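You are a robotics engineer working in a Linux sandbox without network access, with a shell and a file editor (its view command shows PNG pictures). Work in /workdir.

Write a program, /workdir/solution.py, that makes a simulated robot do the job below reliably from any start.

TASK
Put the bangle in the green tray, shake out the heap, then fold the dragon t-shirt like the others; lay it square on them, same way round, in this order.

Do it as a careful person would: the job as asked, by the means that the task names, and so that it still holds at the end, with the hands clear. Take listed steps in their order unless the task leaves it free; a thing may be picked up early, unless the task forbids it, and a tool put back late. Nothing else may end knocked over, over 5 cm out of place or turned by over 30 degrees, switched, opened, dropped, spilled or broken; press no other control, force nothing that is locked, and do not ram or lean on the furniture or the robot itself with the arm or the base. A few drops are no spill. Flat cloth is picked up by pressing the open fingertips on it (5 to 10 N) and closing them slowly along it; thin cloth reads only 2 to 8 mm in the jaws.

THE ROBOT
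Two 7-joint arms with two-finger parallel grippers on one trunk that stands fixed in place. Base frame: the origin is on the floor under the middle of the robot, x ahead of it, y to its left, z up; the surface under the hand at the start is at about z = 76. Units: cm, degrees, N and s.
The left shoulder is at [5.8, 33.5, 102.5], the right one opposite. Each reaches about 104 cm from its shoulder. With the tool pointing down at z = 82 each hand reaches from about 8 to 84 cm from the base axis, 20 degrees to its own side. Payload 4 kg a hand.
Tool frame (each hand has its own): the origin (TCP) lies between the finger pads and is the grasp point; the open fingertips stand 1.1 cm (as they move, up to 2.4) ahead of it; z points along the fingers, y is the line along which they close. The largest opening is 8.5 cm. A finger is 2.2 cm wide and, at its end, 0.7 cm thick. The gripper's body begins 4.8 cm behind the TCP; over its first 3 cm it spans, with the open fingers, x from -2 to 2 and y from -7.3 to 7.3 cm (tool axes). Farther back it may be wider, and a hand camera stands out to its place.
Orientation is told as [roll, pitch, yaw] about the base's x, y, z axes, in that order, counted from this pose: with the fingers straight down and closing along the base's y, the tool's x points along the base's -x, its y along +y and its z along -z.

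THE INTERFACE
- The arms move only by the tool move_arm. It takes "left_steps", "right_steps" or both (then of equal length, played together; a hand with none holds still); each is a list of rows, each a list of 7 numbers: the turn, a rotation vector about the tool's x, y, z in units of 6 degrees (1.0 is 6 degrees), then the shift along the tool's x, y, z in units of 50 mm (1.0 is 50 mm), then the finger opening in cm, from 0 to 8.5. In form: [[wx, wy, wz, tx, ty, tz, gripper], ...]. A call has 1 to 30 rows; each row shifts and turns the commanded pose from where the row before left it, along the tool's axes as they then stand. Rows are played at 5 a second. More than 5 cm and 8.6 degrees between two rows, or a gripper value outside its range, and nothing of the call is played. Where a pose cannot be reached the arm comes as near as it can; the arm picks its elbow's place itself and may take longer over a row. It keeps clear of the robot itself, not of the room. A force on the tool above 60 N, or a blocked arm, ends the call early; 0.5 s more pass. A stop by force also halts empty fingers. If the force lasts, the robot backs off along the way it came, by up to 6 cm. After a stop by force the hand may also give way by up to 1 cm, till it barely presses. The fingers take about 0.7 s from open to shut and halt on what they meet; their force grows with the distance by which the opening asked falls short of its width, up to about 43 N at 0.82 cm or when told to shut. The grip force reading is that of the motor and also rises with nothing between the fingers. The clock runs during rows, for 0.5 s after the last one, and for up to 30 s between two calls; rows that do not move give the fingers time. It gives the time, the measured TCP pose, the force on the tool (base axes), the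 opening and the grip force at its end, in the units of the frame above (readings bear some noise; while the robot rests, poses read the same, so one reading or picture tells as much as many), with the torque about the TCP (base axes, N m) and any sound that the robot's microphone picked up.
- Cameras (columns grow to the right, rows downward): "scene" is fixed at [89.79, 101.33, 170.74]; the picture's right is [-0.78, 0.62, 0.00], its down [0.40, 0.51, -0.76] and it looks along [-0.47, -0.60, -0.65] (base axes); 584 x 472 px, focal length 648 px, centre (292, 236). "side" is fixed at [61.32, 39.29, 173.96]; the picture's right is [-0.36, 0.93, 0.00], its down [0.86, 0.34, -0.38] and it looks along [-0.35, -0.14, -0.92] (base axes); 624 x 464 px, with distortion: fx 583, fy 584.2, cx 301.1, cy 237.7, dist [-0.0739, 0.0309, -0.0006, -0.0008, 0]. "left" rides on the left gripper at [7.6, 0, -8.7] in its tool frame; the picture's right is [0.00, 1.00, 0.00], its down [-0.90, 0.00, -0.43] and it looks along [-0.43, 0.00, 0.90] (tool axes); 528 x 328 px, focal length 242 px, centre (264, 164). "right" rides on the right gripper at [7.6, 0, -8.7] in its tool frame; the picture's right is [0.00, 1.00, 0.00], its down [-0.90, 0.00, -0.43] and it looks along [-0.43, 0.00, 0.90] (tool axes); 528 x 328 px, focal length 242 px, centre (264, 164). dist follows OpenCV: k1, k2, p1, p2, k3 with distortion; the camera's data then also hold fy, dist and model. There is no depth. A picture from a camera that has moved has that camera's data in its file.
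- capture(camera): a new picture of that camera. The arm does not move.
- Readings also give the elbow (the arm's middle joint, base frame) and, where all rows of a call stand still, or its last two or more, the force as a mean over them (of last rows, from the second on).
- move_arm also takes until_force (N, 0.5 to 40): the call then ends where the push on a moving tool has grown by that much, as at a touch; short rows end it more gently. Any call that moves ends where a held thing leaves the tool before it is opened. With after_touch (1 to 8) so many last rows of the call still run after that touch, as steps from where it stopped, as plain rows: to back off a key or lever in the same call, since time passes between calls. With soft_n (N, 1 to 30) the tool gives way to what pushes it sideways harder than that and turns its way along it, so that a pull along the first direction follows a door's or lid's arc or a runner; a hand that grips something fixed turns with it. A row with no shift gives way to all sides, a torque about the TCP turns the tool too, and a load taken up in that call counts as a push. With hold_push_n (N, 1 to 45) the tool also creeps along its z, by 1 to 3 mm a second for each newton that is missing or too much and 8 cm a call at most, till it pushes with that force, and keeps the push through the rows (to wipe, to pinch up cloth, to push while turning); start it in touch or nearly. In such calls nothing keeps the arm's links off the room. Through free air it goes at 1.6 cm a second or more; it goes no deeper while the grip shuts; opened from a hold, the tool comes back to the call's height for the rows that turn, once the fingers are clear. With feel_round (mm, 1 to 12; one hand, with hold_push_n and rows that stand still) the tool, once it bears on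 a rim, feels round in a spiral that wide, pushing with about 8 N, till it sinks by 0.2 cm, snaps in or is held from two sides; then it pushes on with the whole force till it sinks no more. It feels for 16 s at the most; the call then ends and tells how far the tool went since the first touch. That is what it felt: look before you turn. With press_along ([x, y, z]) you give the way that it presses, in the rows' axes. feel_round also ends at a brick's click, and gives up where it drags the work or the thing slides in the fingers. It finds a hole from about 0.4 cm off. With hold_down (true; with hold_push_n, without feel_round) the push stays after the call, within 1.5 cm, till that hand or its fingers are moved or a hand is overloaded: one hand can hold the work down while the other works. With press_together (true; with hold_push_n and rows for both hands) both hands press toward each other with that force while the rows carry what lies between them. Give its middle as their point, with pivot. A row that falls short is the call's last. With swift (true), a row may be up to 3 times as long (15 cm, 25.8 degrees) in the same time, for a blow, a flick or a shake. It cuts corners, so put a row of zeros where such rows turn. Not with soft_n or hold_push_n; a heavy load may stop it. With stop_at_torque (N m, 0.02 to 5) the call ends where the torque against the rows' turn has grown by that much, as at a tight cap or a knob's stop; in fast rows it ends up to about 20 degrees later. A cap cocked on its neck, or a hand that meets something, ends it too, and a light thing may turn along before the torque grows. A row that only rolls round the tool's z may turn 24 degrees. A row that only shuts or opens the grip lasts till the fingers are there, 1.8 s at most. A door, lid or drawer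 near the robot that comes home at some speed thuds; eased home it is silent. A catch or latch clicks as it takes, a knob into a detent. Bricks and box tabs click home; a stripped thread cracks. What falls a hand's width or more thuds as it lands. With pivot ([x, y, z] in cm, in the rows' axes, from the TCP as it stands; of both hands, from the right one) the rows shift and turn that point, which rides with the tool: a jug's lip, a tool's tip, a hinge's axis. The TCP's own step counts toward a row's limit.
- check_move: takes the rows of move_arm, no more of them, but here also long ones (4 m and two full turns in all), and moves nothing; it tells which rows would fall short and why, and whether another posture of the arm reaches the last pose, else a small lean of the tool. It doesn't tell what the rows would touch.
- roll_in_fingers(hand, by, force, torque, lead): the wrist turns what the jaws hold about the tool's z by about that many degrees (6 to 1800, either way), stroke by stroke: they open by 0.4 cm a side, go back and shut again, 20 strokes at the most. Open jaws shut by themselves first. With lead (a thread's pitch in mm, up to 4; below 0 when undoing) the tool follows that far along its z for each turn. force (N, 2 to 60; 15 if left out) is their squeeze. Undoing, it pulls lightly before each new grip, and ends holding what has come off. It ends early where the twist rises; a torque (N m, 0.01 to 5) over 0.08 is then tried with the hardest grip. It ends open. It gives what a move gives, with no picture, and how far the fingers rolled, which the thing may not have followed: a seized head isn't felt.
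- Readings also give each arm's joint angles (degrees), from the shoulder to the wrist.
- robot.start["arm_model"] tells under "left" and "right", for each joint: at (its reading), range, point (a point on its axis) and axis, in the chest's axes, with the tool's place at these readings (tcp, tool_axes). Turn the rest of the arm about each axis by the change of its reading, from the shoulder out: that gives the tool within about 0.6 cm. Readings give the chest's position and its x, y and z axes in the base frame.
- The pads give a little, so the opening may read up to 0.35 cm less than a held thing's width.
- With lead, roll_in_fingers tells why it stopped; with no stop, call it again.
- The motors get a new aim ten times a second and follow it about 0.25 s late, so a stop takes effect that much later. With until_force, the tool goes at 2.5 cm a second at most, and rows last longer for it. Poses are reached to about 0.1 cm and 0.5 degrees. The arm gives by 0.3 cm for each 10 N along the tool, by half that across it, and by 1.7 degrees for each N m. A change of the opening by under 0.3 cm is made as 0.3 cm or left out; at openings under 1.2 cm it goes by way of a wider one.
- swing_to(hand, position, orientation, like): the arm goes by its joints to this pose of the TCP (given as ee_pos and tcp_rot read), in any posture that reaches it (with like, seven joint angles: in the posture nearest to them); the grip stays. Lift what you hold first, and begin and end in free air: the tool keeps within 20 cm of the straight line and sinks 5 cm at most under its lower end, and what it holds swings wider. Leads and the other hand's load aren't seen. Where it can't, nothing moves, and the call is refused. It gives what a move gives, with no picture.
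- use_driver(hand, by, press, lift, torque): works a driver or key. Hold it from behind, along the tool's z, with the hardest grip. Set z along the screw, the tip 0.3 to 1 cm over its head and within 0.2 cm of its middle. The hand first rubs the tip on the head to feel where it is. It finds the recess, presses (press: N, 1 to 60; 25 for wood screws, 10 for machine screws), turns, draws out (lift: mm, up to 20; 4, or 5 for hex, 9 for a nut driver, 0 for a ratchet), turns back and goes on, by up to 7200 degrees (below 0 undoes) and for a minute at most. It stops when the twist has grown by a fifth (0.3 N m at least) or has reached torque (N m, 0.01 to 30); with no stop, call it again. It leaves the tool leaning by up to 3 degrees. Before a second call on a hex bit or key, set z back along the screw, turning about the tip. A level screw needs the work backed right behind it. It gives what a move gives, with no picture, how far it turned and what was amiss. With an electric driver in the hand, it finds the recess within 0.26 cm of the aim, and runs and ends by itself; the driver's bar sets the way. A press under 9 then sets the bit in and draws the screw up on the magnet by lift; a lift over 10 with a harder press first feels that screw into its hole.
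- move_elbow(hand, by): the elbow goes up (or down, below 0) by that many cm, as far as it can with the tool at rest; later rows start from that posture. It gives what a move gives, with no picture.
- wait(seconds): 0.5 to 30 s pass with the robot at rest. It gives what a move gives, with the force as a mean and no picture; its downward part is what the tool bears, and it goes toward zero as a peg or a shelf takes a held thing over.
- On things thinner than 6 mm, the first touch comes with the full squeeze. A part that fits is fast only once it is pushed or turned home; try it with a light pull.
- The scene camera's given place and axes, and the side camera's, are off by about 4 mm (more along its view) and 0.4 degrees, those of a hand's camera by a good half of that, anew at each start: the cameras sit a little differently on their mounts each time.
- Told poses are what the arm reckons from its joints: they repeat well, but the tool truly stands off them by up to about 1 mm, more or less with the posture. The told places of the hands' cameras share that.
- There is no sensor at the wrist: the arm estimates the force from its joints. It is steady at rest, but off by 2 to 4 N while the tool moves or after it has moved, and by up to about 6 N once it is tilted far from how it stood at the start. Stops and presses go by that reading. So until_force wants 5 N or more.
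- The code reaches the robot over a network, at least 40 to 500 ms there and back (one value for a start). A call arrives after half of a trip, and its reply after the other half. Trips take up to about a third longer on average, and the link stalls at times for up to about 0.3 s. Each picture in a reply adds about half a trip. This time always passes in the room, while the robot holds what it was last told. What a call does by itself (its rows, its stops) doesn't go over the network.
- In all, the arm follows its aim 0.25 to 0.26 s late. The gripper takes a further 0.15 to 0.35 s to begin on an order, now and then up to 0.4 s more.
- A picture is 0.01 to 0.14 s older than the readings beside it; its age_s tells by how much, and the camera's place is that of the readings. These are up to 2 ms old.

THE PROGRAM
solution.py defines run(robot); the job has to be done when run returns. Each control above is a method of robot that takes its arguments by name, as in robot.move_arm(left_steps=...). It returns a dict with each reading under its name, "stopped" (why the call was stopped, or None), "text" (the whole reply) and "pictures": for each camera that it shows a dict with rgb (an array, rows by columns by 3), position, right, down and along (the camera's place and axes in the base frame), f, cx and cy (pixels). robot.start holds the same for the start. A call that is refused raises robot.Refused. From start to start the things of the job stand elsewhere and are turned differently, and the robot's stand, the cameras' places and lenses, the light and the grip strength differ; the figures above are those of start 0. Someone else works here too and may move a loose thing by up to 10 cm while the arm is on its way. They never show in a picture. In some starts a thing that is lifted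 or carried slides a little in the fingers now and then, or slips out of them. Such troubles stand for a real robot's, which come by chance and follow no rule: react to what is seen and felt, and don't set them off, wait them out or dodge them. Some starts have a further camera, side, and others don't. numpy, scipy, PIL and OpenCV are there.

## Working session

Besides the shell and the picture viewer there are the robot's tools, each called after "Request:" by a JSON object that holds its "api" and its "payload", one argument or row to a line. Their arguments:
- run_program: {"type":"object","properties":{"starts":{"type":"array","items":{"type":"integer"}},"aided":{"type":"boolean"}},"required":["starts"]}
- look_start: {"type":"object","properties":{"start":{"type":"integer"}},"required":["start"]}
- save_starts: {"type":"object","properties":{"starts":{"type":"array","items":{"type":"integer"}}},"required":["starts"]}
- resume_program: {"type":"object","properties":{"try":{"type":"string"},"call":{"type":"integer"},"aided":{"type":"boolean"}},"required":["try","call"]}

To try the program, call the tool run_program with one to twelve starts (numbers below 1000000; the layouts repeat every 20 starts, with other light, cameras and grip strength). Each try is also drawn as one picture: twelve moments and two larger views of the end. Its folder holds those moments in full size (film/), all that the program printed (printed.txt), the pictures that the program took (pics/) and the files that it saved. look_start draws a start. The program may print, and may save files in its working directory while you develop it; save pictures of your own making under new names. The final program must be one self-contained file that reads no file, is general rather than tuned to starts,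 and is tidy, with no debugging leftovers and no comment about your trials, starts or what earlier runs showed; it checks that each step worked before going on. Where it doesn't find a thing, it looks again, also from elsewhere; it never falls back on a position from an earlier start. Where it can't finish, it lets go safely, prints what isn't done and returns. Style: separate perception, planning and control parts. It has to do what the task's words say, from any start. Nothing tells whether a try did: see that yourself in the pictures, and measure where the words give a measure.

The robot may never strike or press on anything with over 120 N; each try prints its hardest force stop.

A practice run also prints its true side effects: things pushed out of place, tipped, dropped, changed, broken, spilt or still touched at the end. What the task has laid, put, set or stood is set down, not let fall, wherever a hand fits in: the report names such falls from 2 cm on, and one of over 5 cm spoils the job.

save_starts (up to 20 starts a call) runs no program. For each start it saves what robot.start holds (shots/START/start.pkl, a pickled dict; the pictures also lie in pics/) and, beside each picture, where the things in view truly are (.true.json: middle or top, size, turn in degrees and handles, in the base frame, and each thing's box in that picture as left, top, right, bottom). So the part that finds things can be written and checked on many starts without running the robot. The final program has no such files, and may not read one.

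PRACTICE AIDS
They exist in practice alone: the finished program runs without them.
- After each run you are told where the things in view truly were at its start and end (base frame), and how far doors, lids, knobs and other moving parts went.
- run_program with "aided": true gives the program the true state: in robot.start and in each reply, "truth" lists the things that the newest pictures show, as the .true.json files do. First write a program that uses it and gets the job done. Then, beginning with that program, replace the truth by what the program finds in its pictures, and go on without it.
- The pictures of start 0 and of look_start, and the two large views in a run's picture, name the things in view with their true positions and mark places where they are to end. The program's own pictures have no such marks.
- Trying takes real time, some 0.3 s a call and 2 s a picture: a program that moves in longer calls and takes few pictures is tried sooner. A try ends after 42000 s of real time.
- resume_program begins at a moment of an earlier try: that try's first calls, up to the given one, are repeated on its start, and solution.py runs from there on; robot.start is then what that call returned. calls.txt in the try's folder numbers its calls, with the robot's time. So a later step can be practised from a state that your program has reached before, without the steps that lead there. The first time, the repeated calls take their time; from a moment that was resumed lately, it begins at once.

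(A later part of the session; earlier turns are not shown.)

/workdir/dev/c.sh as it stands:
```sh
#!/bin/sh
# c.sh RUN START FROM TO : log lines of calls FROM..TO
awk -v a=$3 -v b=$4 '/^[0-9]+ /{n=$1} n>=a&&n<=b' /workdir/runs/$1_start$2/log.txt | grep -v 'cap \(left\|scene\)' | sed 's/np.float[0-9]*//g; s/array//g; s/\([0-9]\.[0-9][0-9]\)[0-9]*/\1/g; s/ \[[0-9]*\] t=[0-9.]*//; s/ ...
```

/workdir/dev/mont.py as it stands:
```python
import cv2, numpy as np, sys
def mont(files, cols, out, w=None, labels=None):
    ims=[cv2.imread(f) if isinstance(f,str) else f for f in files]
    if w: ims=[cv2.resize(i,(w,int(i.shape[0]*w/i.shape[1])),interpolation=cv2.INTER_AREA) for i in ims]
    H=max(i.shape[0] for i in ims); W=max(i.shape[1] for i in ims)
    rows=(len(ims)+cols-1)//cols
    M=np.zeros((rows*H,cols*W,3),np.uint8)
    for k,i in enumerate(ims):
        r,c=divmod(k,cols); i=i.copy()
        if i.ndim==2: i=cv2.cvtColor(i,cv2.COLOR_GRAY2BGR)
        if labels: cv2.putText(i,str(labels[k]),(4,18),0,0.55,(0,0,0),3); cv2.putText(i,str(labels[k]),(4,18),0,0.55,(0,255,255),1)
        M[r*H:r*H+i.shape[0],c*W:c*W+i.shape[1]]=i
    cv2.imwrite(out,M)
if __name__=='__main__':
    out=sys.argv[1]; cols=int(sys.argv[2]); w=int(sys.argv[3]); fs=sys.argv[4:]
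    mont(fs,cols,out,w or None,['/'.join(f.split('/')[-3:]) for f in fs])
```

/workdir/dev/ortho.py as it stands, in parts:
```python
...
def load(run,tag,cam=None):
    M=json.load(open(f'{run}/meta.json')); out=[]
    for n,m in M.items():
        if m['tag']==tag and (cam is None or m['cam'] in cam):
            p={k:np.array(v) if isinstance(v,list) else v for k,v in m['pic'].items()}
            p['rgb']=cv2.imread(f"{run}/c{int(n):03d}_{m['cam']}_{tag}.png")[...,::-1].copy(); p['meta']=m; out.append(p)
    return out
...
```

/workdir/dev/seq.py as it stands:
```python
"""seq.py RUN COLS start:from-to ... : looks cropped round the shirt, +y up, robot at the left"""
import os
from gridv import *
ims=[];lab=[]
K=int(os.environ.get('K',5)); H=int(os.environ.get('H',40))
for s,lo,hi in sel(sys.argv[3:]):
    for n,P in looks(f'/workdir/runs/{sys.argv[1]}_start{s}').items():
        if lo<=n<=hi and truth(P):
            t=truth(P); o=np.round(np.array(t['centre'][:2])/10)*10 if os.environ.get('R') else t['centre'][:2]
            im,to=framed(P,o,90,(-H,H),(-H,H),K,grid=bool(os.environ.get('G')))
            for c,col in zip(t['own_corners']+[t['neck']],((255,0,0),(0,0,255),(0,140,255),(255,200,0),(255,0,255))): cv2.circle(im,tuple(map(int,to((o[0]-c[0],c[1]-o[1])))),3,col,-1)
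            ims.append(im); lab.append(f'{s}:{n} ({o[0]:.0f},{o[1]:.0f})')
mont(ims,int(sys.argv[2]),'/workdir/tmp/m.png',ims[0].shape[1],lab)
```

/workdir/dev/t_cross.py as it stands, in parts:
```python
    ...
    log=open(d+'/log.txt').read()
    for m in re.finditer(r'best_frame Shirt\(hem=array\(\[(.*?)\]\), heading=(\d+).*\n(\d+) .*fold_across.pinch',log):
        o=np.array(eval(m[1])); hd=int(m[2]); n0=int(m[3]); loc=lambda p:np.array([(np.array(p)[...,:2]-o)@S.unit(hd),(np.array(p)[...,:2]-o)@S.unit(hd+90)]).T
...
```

View /workdir/tmp/m.png

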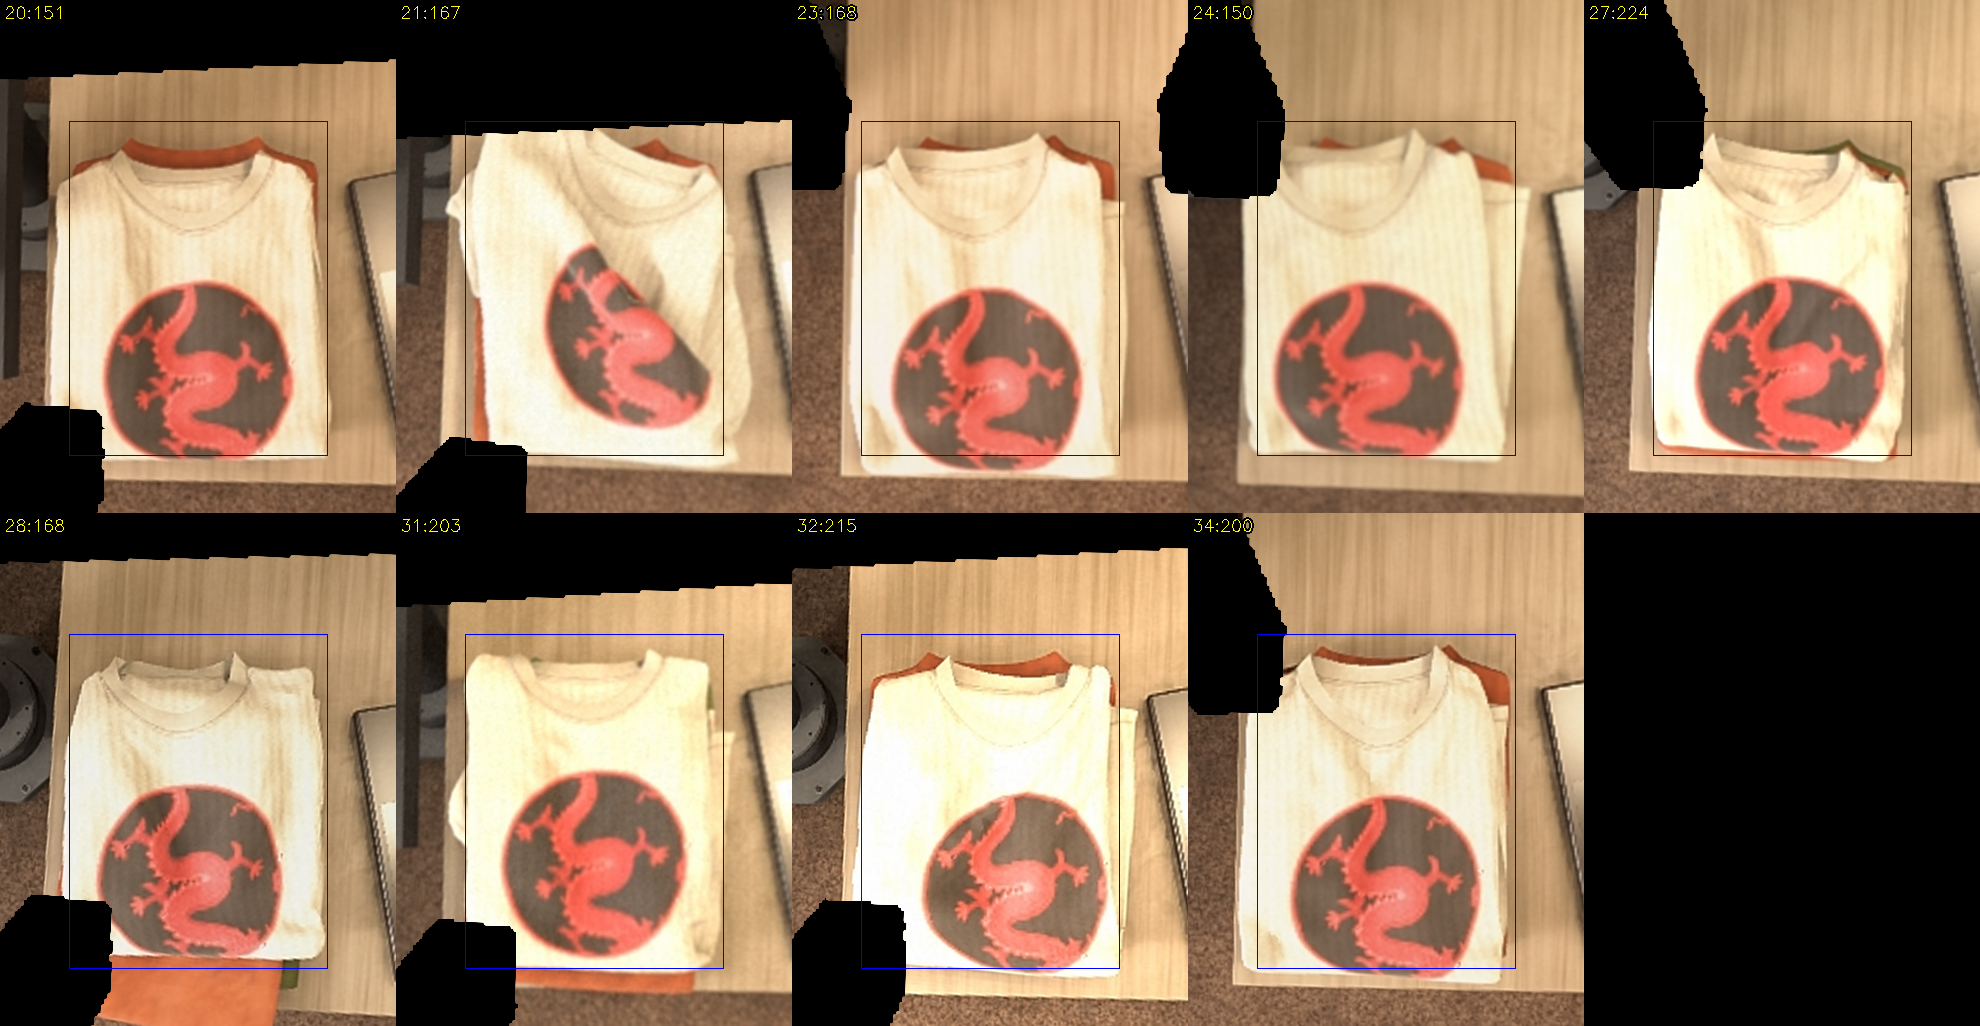

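```bash
cd /workdir && dev/c.sh 012 28 146 170 | cut -c1-230; ls runs/012_start28 | sed -n '1,200p' | grep 'c1[56]'; python3 - <<'E'
import json,glob
for s in (20,21,23,24,27,28,31,32,34):
    M=json.load(open(f'runs/012_start{s}/meta.json'))
    out={}
    for n,m in M.items():
        for t in m['truth'] or []:
            if 'folded' in t['name']:
                c=tuple(round(x,1) for x in t['centre'][:2])+(t['yaw'],)
                L=out.setdefault(t['name'][7:12],[])
                if not L or L[-1][1]!=c: L.append((n,c))
    print(s,out)
E
```

```text
146 +3.5 stack_up.measure_pile.uncross 8 l[46.5,46.1,100.5] F[-1,-1,2] g3.53 r[67.2,-5.2,108.4] F[1,1,-1] g3.53 
147 +3.2 stack_up.measure_pile 10 l[56.9,35.9,136.7] F[-2,0,2] g8.51 r[55.1,-38.7,122.9] F[1,0,-1] g8.51 
148 +2.7 stack_up.measure_pile.raise_elbow  l[56.9,35.9,136.7] F[-2,0,2] g8.51 r[55.1,-38.7,122.9] F[0,1,0] g8.51  right hand out of reach,approached as far as the arm can: row 1
149 cap right stack_up.measure_pile ([[56.3,24.9,77.1],[59.4,24.4,76.6],[56.8,17.0,78.0],[47.3,6.5,77.3]],0.26)
  > box_round Stack(middle=([ 54.7,-29.7]),heading=93.64,length=34.64,width=27.68)
  > find_pile Stack(middle=([ 54.7,-29.7]),heading=93.64,length=36.44,width=28.18)
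150 +3.8 stack_up 9 l[56.7,36.0,136.8] F[-1,1,3] g8.51 r[52.7,-7.0,133.7] F[2,-1,-1] g8.51 
151 +1.9 stack_up.swing  l[56.7,36.0,136.8] F[-1,1,4] g8.51 r[52.7,-7.1,133.8] F[1,-1,-1] g8.51 
152 cap right stack_up ([[56.3,24.9,77.1],[59.4,24.4,76.6],[56.8,17.0,78.0],[47.3,6.5,77.3]],0.26)
  > box_round Stack(middle=([56.1,14.6]),heading=89.09,length=35.10,width=28.47)
154 +4.3 stack_up.lay_on_pile.take.pinch 12 l[44.7,1.4,85.2] F[-3,0,2] g4.52 r[67.2,-0.0,85.3] F[1,0,1] g4.52 
155 +1.5 stack_up.lay_on_pile.take.pinch 4 l[44.8,1.1,79.2] F[-2,-1,9] g4.61 r[67.4,0.1,79.0] F[-1,1,6] g4.55 
156 +8.1 stack_up.lay_on_pile.take.pinch 5 l[45.0,1.2,79.3] F[1,0,14] g0.65 r[67.3,0.2,79.2] F[-2,1,10] g0.76 
  > flaws {'width': 0.3,'edges': 1.2,'length': -3.5,'middle': -0.3}
157 +5.1 stack_up.lay_on_pile.carry 21 l[43.5,-42.5,83.7] F[1,2,3] g0.49 r[67.0,-42.6,84.4] F[0,1,2] g0.72 
160 cap right x.stack_up.lay_on_pile.carry ([[54.9,-18.7,80.9],[57.9,-19.0,80.2],[55.9,-26.4,81.8],[45.9,-37.2,81.3]],0.26)
161 +2.9 stack_up.lay_on_pile.release 3 l[43.4,-42.5,89.5] F[-3,1,1] g3.47 r[67.0,-42.5,90.4] F[1,0,0] g3.53 
164 cap right x.stack_up.lay_on_pile.release ([[54.9,-18.6,80.9],[57.9,-19.0,80.2],[55.9,-26.4,81.8],[46.0,-37.2,81.4]],0.27)
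165 +4.0 stack_up.uncross 10 l[44.1,15.0,100.6] F[0,0,1] g3.47 r[67.0,-42.5,108.4] F[0,1,0] g3.53 
166 +2.8 stack_up 10 l[57.0,36.0,136.7] F[-1,0,2] g8.48 r[55.2,-38.7,122.8] F[1,-1,-1] g8.51 
167 +2.1 stack_up.raise_elbow  l[56.9,36.0,136.7] F[-2,0,2] g8.48 r[55.3,-38.7,122.8] F[1,1,-1] g8.51  right hand out of reach,approached as far as the arm can: row 1
168 cap right stack_up ([[54.9,-18.6,80.9],[57.9,-19.0,80.2],[55.9,-26.4,81.8],[46.0,-37.2,81.4]],0.27)
  > box_round Stack(middle=([ 54. ,-29.6]),heading=88.43,length=31.79,width=30.39)
  > flaws {'width': 2.2,'edges': 3.3,'length': -4.5,'middle': -0.3}
169 +3.3 take_off_pile 10 l[56.9,36.0,136.7] F[-2,1,2] g8.48 r[60.0,-46.0,112.4] F[0,0,2] g8.51 
170 +3.3 take_off_pile.pinch 13 l[46.7,-16.8,89.4] F[0,0,6] g4.48 r[60.0,-46.0,112.4] F[0,0,2] g8.51 
c152_right_stack_up.png
c153_left_stack_up.png
c158_scene_x.stack_up.lay_on_pile.carry.png
c159_left_x.stack_up.lay_on_pile.carry.png
c160_right_x.stack_up.lay_on_pile.carry.png
c162_scene_x.stack_up.lay_on_pile.release.png
c163_left_x.stack_up.lay_on_pile.release.png
c164_right_x.stack_up.lay_on_pile.release.png
c168_right_stack_up.png
20 {'orang': [('85', (39.8, -35.3, 1.0)), ('141', (39.8, -35.4, 1.0))], 'green': [('85', (39.9, -34.5, 0.0))]}
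21 {'orang': [('30', (39.5, -46.9, 2.0)), ('157', (39.5, -47.1, 1.0))], 'green': [('135', (39.6, -46.1, 1.0))]}
23 {'orang': [('32', (44.8, -45.3, 1.0)), ('158', (44.7, -45.3, 1.0)), ('159', (44.8, -45.3, 1.0))], 'green': [('103', (44.9, -44.5, 0.0))]}
24 {'orang': [('29', (49.3, -38.8, 2.0)), ('140', (49.2, -39.1, 1.0))], 'green': [('84', (49.4, -38.0, 1.0))]}
27 {'orang': [('29', (54.7, -35.0, 2.0)), ('214', (54.5, -36.5, 0.0))], 'green': [('159', (54.8, -34.2, 1.0)), ('214', (54.8, -34.3, 0.0))]}
28 {'orang': [('31', (54.7, -29.0, 3.0)), ('158', (53.3, -36.9, -8.0))], 'green': [('101', (54.7, -28.3, 2.0)), ('158', (54.7, -31.0, -1.0))]}
31 {'orang': [('32', (39.8, -40.3, 1.0)), ('193', (39.1, -44.0, -3.0))], 'green': [('137', (39.9, -39.5, 0.0)), ('193', (39.9, -39.7, 0.0))]}
32 {'orang': [('31', (54.8, -30.3, 1.0))], 'green': [('147', (54.9, -29.5, 0.0))]}
34 {'orang': [('135', (54.8, -40.3, 1.0))], 'green': [('135', (54.9, -39.5, 0.0))]}
```

```bash
cd /workdir && for s in 20 21 23 24 27 28 31 32 34; do echo $s; grep 'lay_on_pile' runs/012_start$s/log.txt | grep -v ' cap ' | sed 's/ q\[[^]]*\]//g; s/ \[[0-9]*\] t=[0-9.]*//; s/stack_up.lay_on_pile.//' | sed -n '3,4p'; done; cd dev; python3 mont.py ../tmp/m.png 3 600 ../runs/012_start28/c15[89]* ../runs/012_start28/c160* ../runs/012_start31/c19[345]* ../runs/012_start32/c20[567]*
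```

```text
20
139 +8.3 take.pinch 5 l[32.5,-5.3,79.3] F[4,1,12] g0.81 r[57.0,-8.3,79.1] F[-3,2,10] g0.72 
140 +5.6 carry 22 l[26.2,-49.2,83.1] F[2,0,3] g0.55 r[52.2,-50.5,84.5] F[-3,0,1] g0.67 
21
155 +7.6 take.pinch 5 l[31.3,-5.2,79.2] F[3,-1,14] g0.72 r[54.0,-12.9,79.4] F[1,2,16] g0.99 
156 +5.8 carry 25 l[29.1,-60.8,82.6] F[-1,4,7] g0.49 r[54.0,-63.4,84.1] F[-1,0,1] g0.93 
23
156 +3.5 take.pinch 5 l[37.4,-15.0,79.3] F[5,1,11] g0.36 r[61.4,-17.7,79.0] F[0,2,10] g0.68 
157 +5.3 carry 22 l[32.2,-59.9,83.3] F[1,1,4] g0.36 r[57.4,-61.6,84.5] F[-1,1,3] g0.68 
24
138 +7.9 take.pinch 5 l[44.5,-8.3,79.3] F[1,0,9] g0.64 r[68.4,-11.6,79.1] F[-2,1,10] g0.61 
139 +5.4 carry 22 l[36.6,-52.8,83.5] F[4,-3,1] g0.52 r[61.7,-54.1,84.4] F[0,-1,3] g0.52 
27
212 +6.9 take.pinch 5 l[46.7,-4.5,79.4] F[2,-1,13] g0.57 r[68.8,-7.4,79.2] F[1,2,11] g0.75 
213 +5.2 carry 22 l[42.5,-49.2,83.4] F[2,1,4] g0.48 r[65.8,-50.6,84.3] F[0,0,0] g0.63 
28
156 +8.1 take.pinch 5 l[45.0,1.2,79.3] F[1,0,14] g0.65 r[67.3,0.2,79.2] F[-2,1,10] g0.76 
157 +5.1 carry 21 l[43.5,-42.5,83.7] F[1,2,3] g0.49 r[67.0,-42.6,84.4] F[0,1,2] g0.72 
31
191 +7.9 take.pinch 5 l[32.6,-8.3,79.2] F[2,0,11] g0.68 r[56.7,-12.2,79.0] F[-1,2,9] g0.68 
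192 +5.3 carry 22 l[26.8,-54.2,82.8] F[0,-1,2] g0.32 r[52.1,-56.4,84.3] F[0,1,0] g0.65 
32
203 +3.5 take.pinch 5 l[46.8,0.1,79.4] F[2,3,12] g0.4 r[70.3,1.4,79.3] F[-1,1,8] g0.71 
204 +5.3 carry 22 l[42.3,-44.5,83.5] F[2,2,1] g0.4 r[67.4,-46.1,84.1] F[0,-1,-1] g0.71 
34
188 +3.0 take.pinch 5 l[47.2,-9.3,79.5] F[7,0,15] g0.67 r[70.7,-9.9,79.1] F[-4,0,11] g0.84 
189 +5.6 carry 22 l[41.4,-54.7,83.3] F[2,2,8] g0.61 r[66.3,-56.7,84.5] F[-2,0,1] g0.76 
```

View /workdir/tmp/m.png

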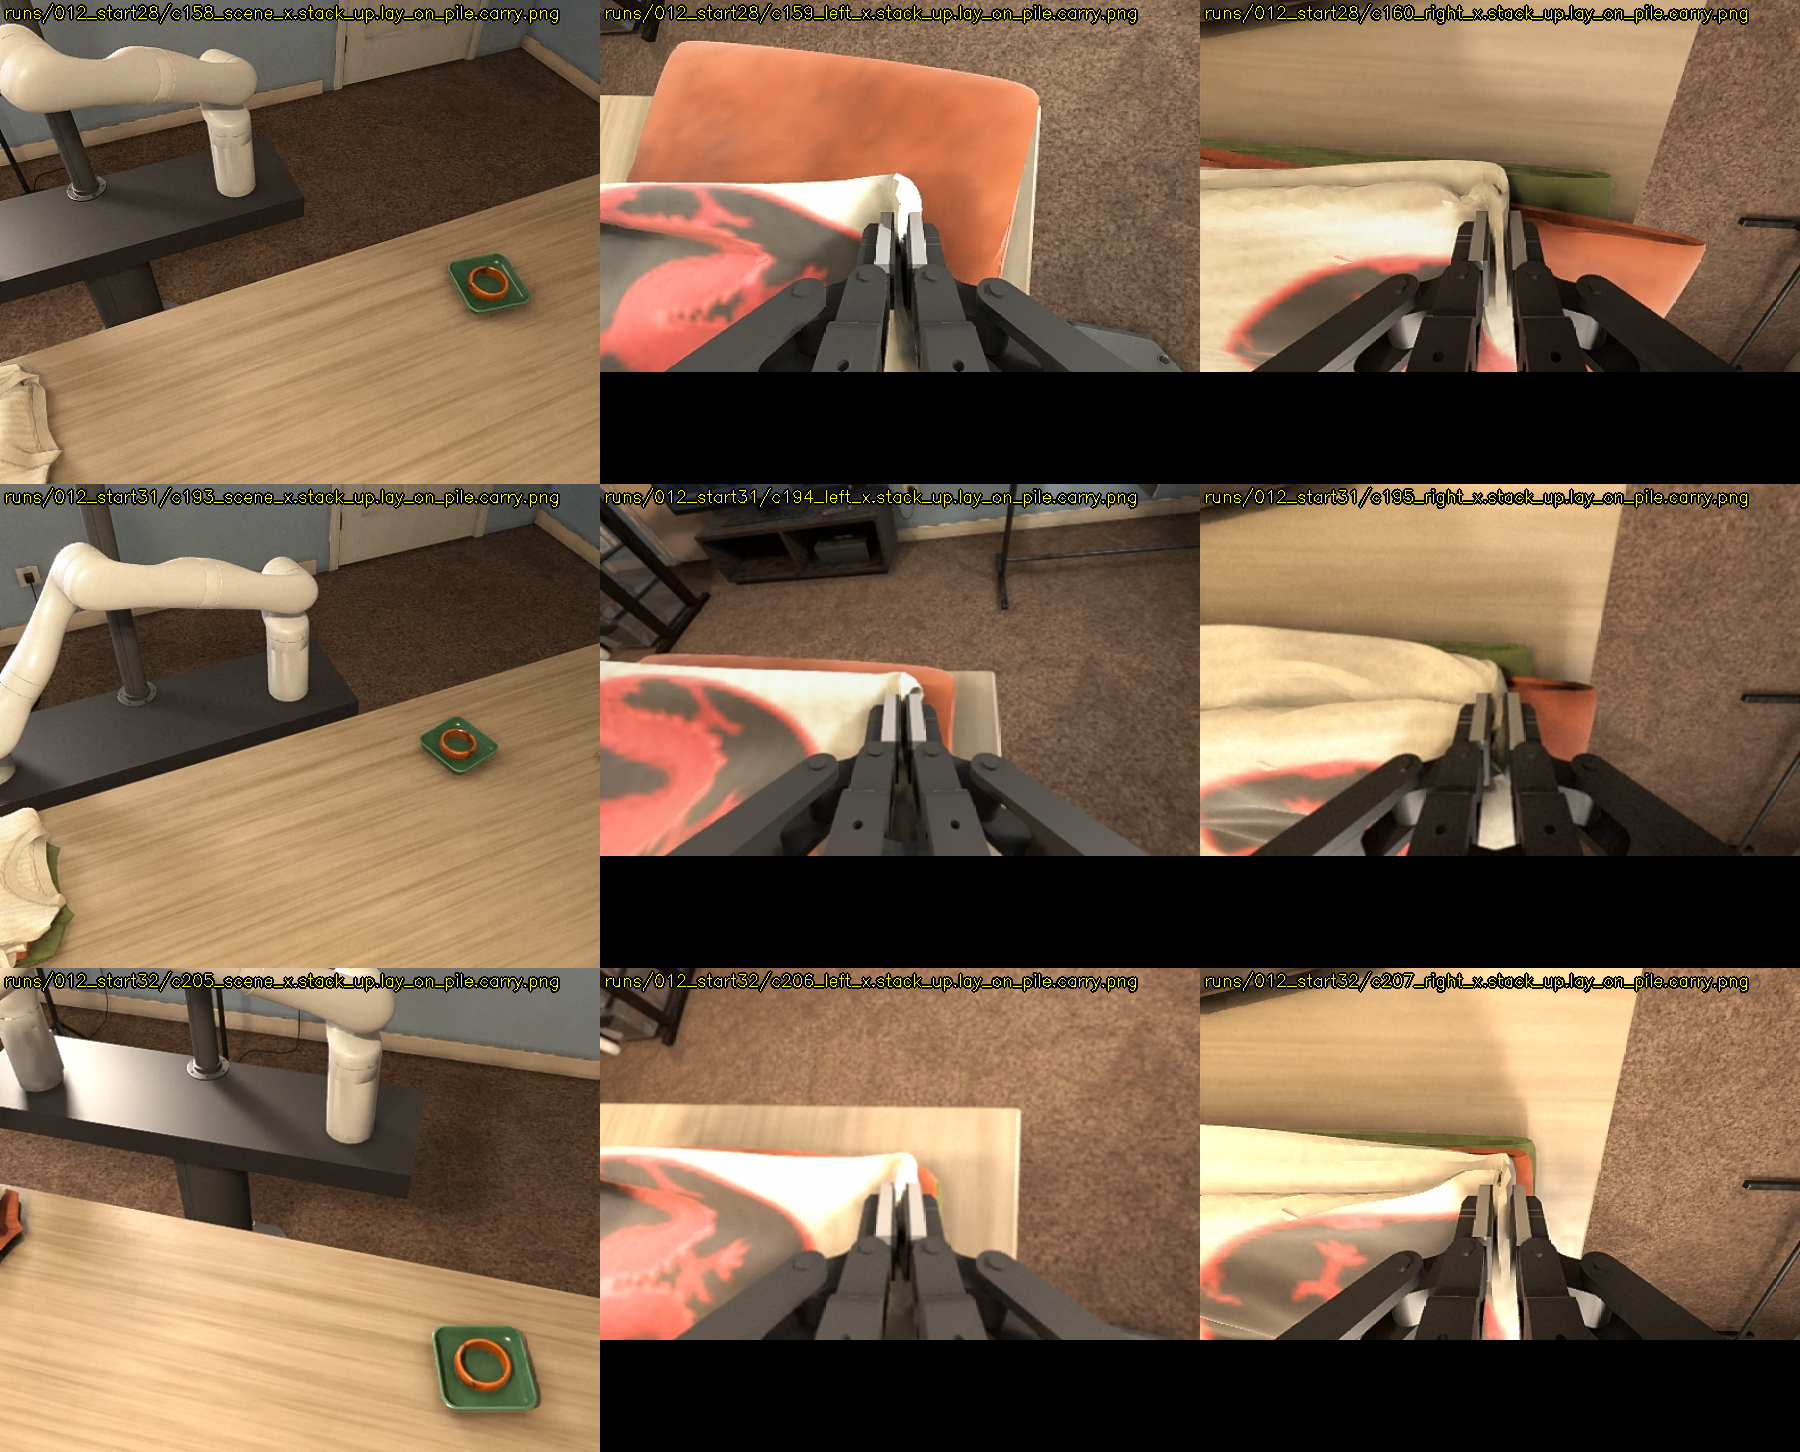

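```bash
cd /workdir/dev && K=5 H=40 python3 seq.py 012 5 20:78-137 21:94-153 23:96-154 24:77-136 27:152-210 && python3 -c "
import cv2; print(cv2.imread('../tmp/m.png').shape)"; K=5 H=40 python3 seq.py 012 4 20:78-137 21:94-153 23:96-154 24:77-136 27:152-210
```

```text
(1600, 2000, 3)
```

View /workdir/tmp/m.png

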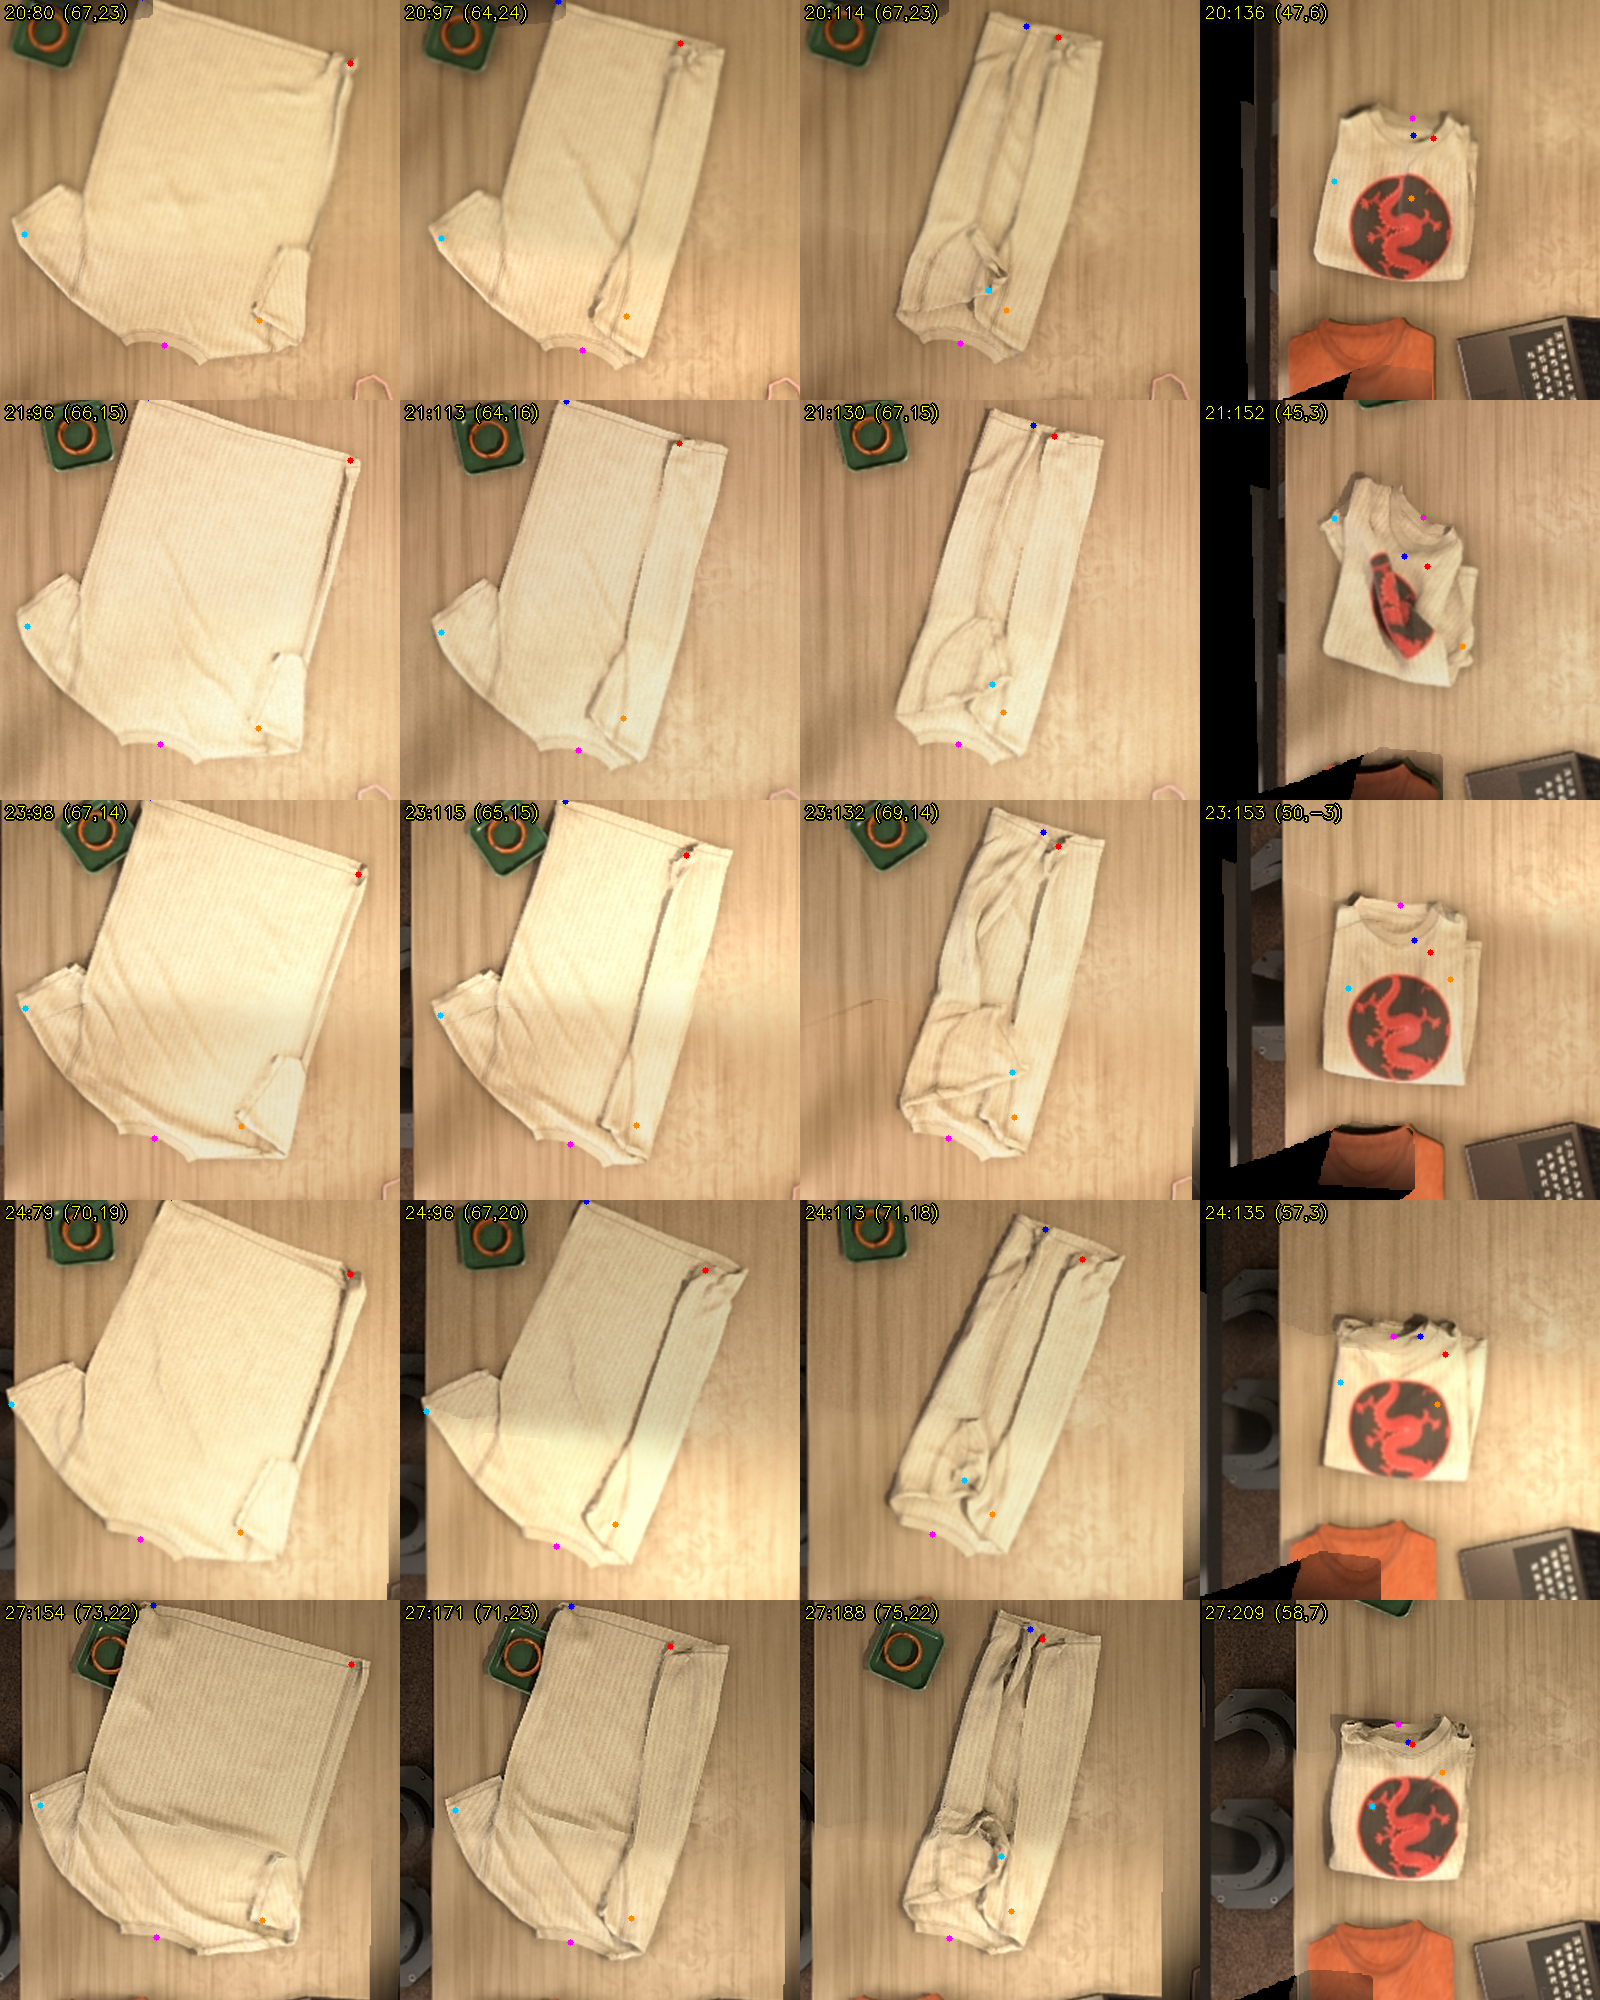

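```bash
cd /workdir/dev && K=5 H=40 python3 seq.py 012 4 28:94-154 31:130-189 32:140-200 34:128-186 37:100-124
```

```text
(no output)
```

View /workdir/tmp/m.png

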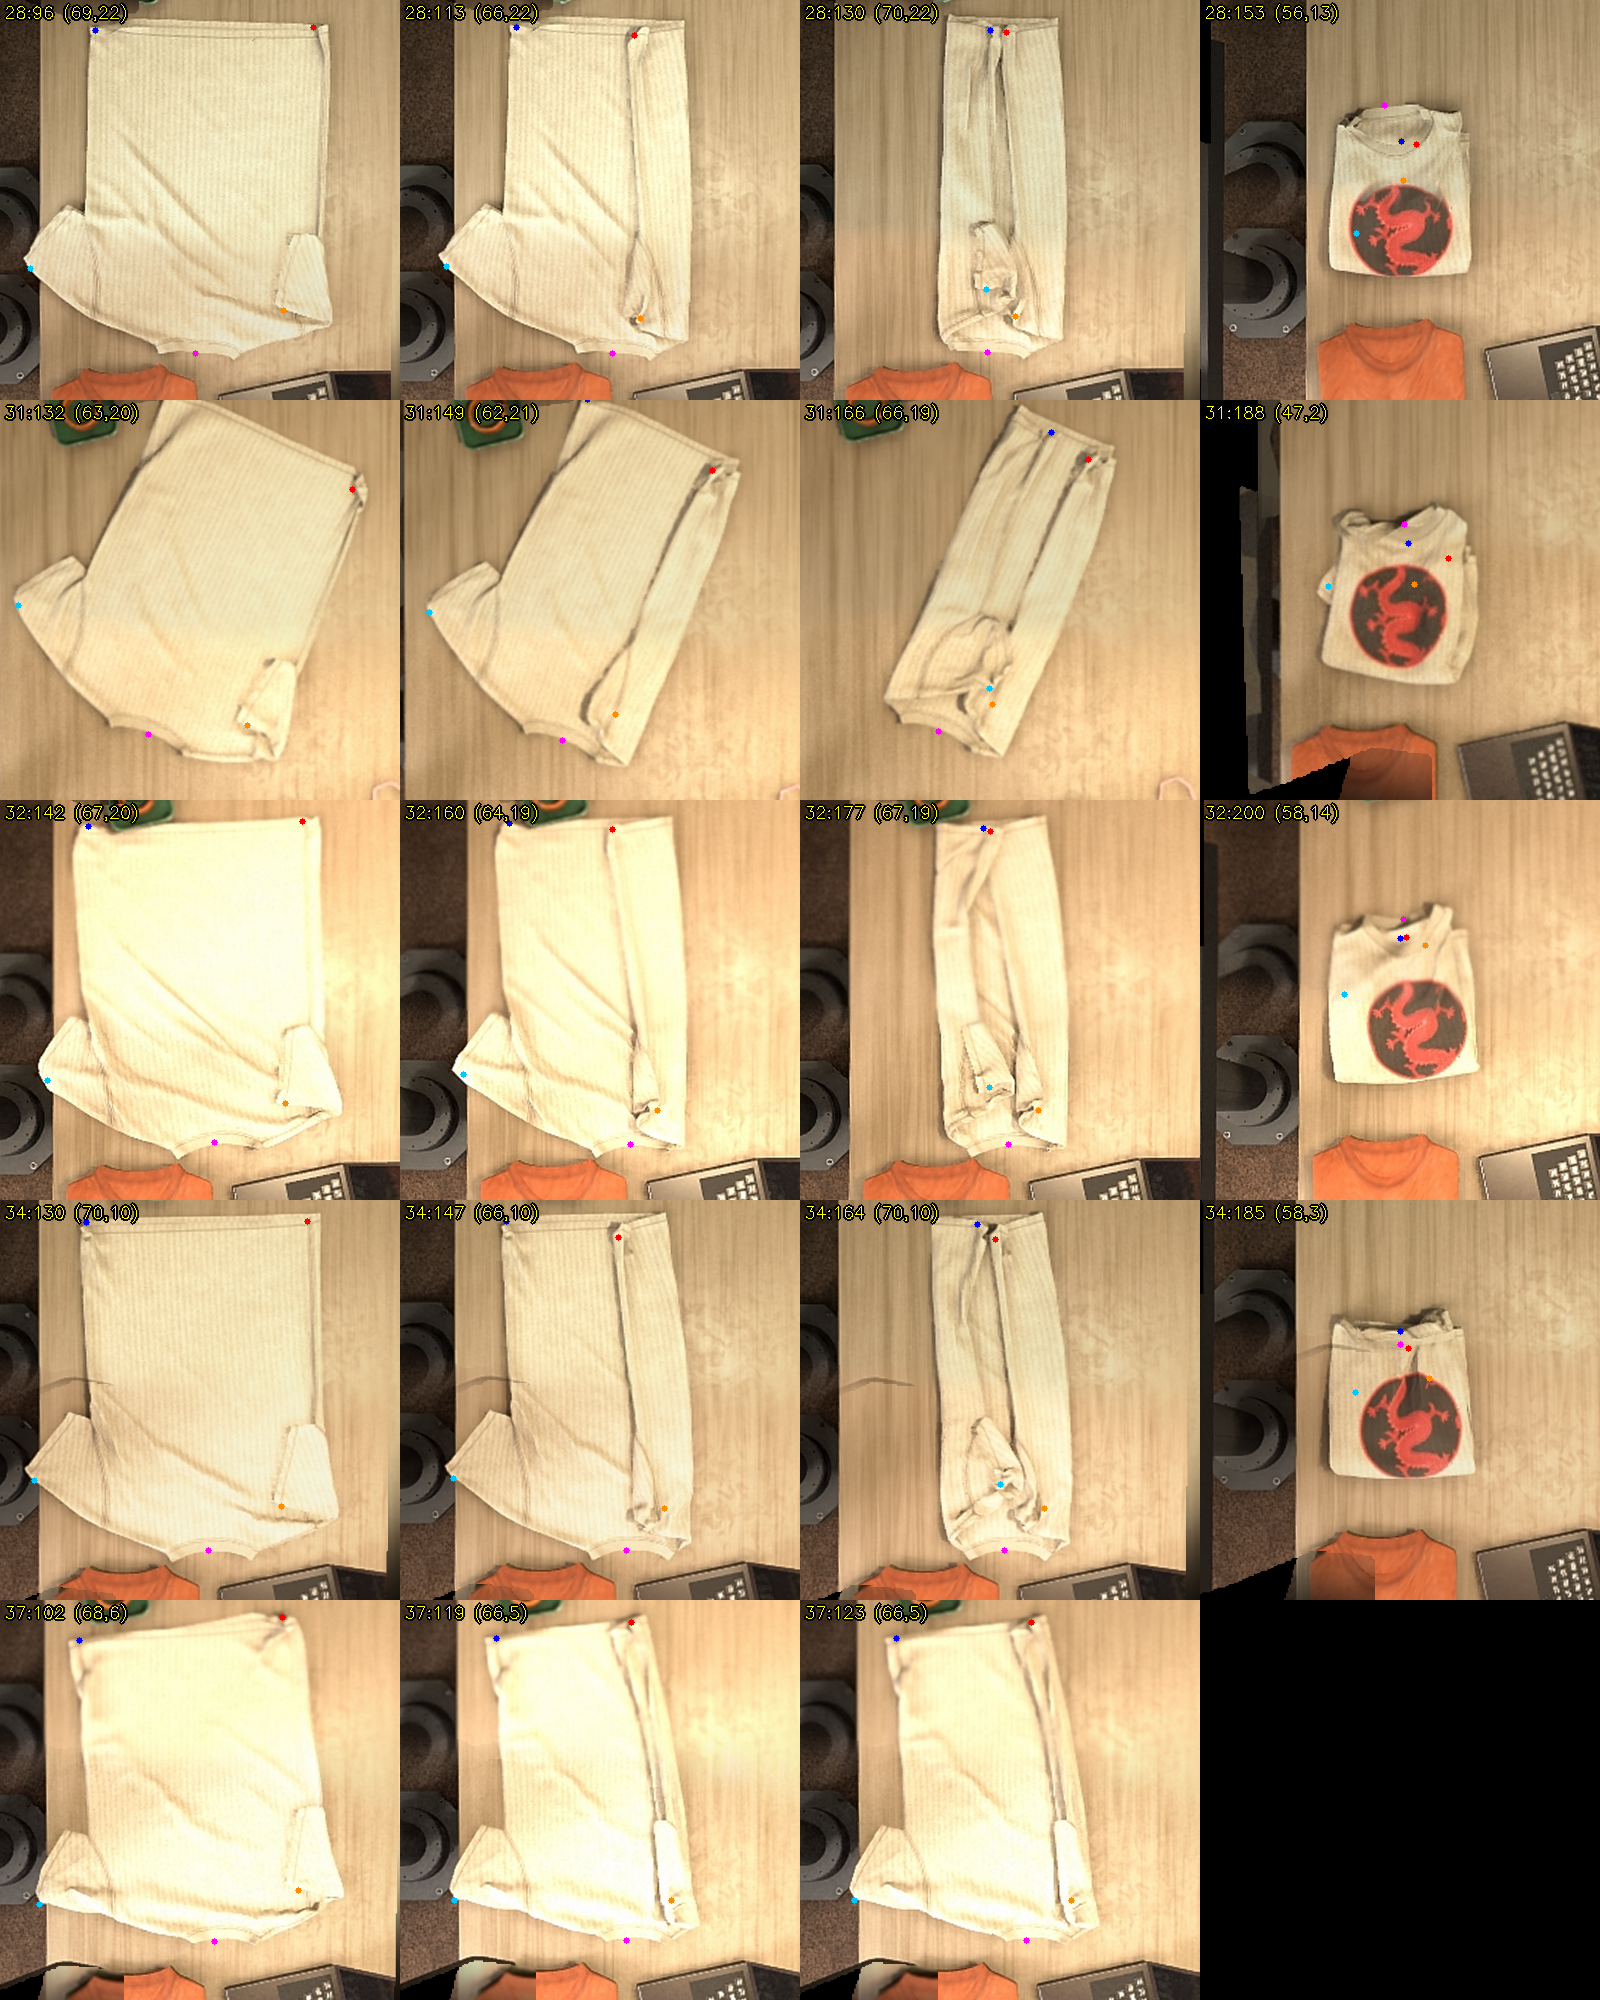

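```bash
cd /workdir && for s in 20 21 23 24 27 28 31 32 34; do echo -n "$s "; grep 'fold_across' runs/012_start$s/log.txt | grep -v ' cap ' | sed 's/ q\[[^]]*\]//g; s/ \[[0-9]*\] t=[0-9.]*//; s/fold_across.//' | sed -n '3,4p' | tr '\n' ' '; echo; done; cd dev; python3 mont.py ../tmp/m.png 3 600 ../runs/012_start21/*fold_across.carry* ../runs/012_start31/*fold_across.carry* ../runs/012_start23/*fold_across.carry*; cat t_cross.py; python3 t_cross.py 012
```

```text
20 117 +8.1 take.pinch 5 l[47.5,0.8,78.8] F[-1,-1,6] g0.41 r[70.7,-5.4,78.8] F[-1,2,8] g0.43  118 +7.4 carry 30 l[33.0,-1.6,103.7] F[0,-2,-1] g0.35 r[56.6,-4.5,103.4] F[0,-1,-2] g0.41  
21 133 +7.5 take.pinch 5 l[47.6,-7.7,78.9] F[-1,3,12] g0.55 r[70.8,-14.2,78.8] F[-1,1,10] g0.84  134 +7.7 carry 30 l[31.7,-12.5,103.3] F[0,1,2] g0.2 r[55.2,-14.7,103.2] F[0,-1,0] g0.55  
23 135 +8.1 take.pinch 5 l[49.9,-7.9,78.9] F[1,2,7] g0.48 r[72.2,-15.1,78.7] F[2,2,9] g0.4  136 +7.8 carry 30 l[37.4,-10.0,103.5] F[1,2,-1] g0.44 r[60.1,-13.2,103.3] F[0,1,1] g0.4  
24 116 +8.0 take.pinch 5 l[50.3,-1.5,78.9] F[0,0,5] g0.61 r[71.4,-10.1,78.8] F[-1,1,8] g0.41  117 +7.1 carry 30 l[42.2,-4.2,103.1] F[0,1,-4] g0.41 r[65.0,-7.2,103.1] F[1,0,0] g0.35  
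27 191 +8.0 take.pinch 5 l[56.2,1.7,78.9] F[-1,4,10] g0.63 r[78.1,-5.6,79.0] F[0,0,7] g0.39  192 +7.6 carry 30 l[45.7,-2.0,103.2] F[0,0,1] g0.48 r[68.4,-4.1,103.2] F[0,-1,-1] g0.39  
28 133 +8.2 take.pinch 5 l[58.6,-5.1,78.7] F[0,-2,12] g0.32 r[80.9,-4.8,79.0] F[0,0,7] g0.68  134 +8.0 carry 30 l[45.2,-1.7,107.7] F[-1,-3,2] g0.32 r[66.5,-3.1,107.6] F[1,0,-1] g0.59  
31 169 +8.1 take.pinch 5 l[44.8,0.8,78.9] F[0,2,10] g0.76 r[66.5,-8.2,78.8] F[0,1,8] g0.5  170 +7.0 carry 30 l[32.3,-5.3,103.1] F[0,0,-2] g0.5 r[55.6,-9.0,103.1] F[-1,0,-2] g0.47  
32 180 +3.5 take.pinch 5 l[56.7,-7.0,78.7] F[0,1,4] g0.36 r[78.5,-6.2,79.0] F[0,-2,7] g0.44  181 +7.2 carry 30 l[45.2,-2.6,107.6] F[0,1,-2] g0.36 r[66.2,-4.2,107.4] F[0,0,-2] g0.36  
34 167 +8.3 take.pinch 5 l[59.3,-16.4,78.8] F[1,2,8] g0.63 r[81.2,-16.6,78.9] F[0,0,7] g0.44  168 +7.6 carry 30 l[47.6,-12.1,107.4] F[0,0,-1] g0.4 r[69.1,-12.4,107.7] F[0,0,-1] g0.4  
from gridv import *
import re,glob
np.set_printoptions(precision=1,suppress=True)
for d in sorted(glob.glob(f'/workdir/runs/{sys.argv[1]}_start*')):
    log=open(d+'/log.txt').read()
    for m in re.finditer(r'best_frame Shirt\(hem=array\(\[(.*?)\]\), heading=(\d+).*\n(\d+) .*fold_across.pinch',log):
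        o=np.array(eval(m[1])); hd=int(m[2]); n0=int(m[3]); loc=lambda p:np.array([(np.array(p)[...,:2]-o)@S.unit(hd),(np.array(p)[...,:2]-o)@S.unit(hd+90)]).T
        A=pics(d); print(d.split('start')[1],o,hd,*re.findall('# (.*)',log))
        last=None
        for n,p in A.items():
            t=truth([p])
            if t and n>=n0-1 and ('fold_across' in p['meta']['tag'] or n==n0-1) and p['meta']['cam']=='left' and 'release' not in p['meta']['tag'] and p['meta']['tag']!=last and n<n0+25:
                last=p['meta']['tag']; print('  ',n,last[-7:],'hem',*loc(t['own_corners'][:2]),'sl',*loc(t['own_corners'][2:]),'neck',loc(t['neck']),*(['box',*loc(t['corners'])] if last=='fold_across' else []))
```

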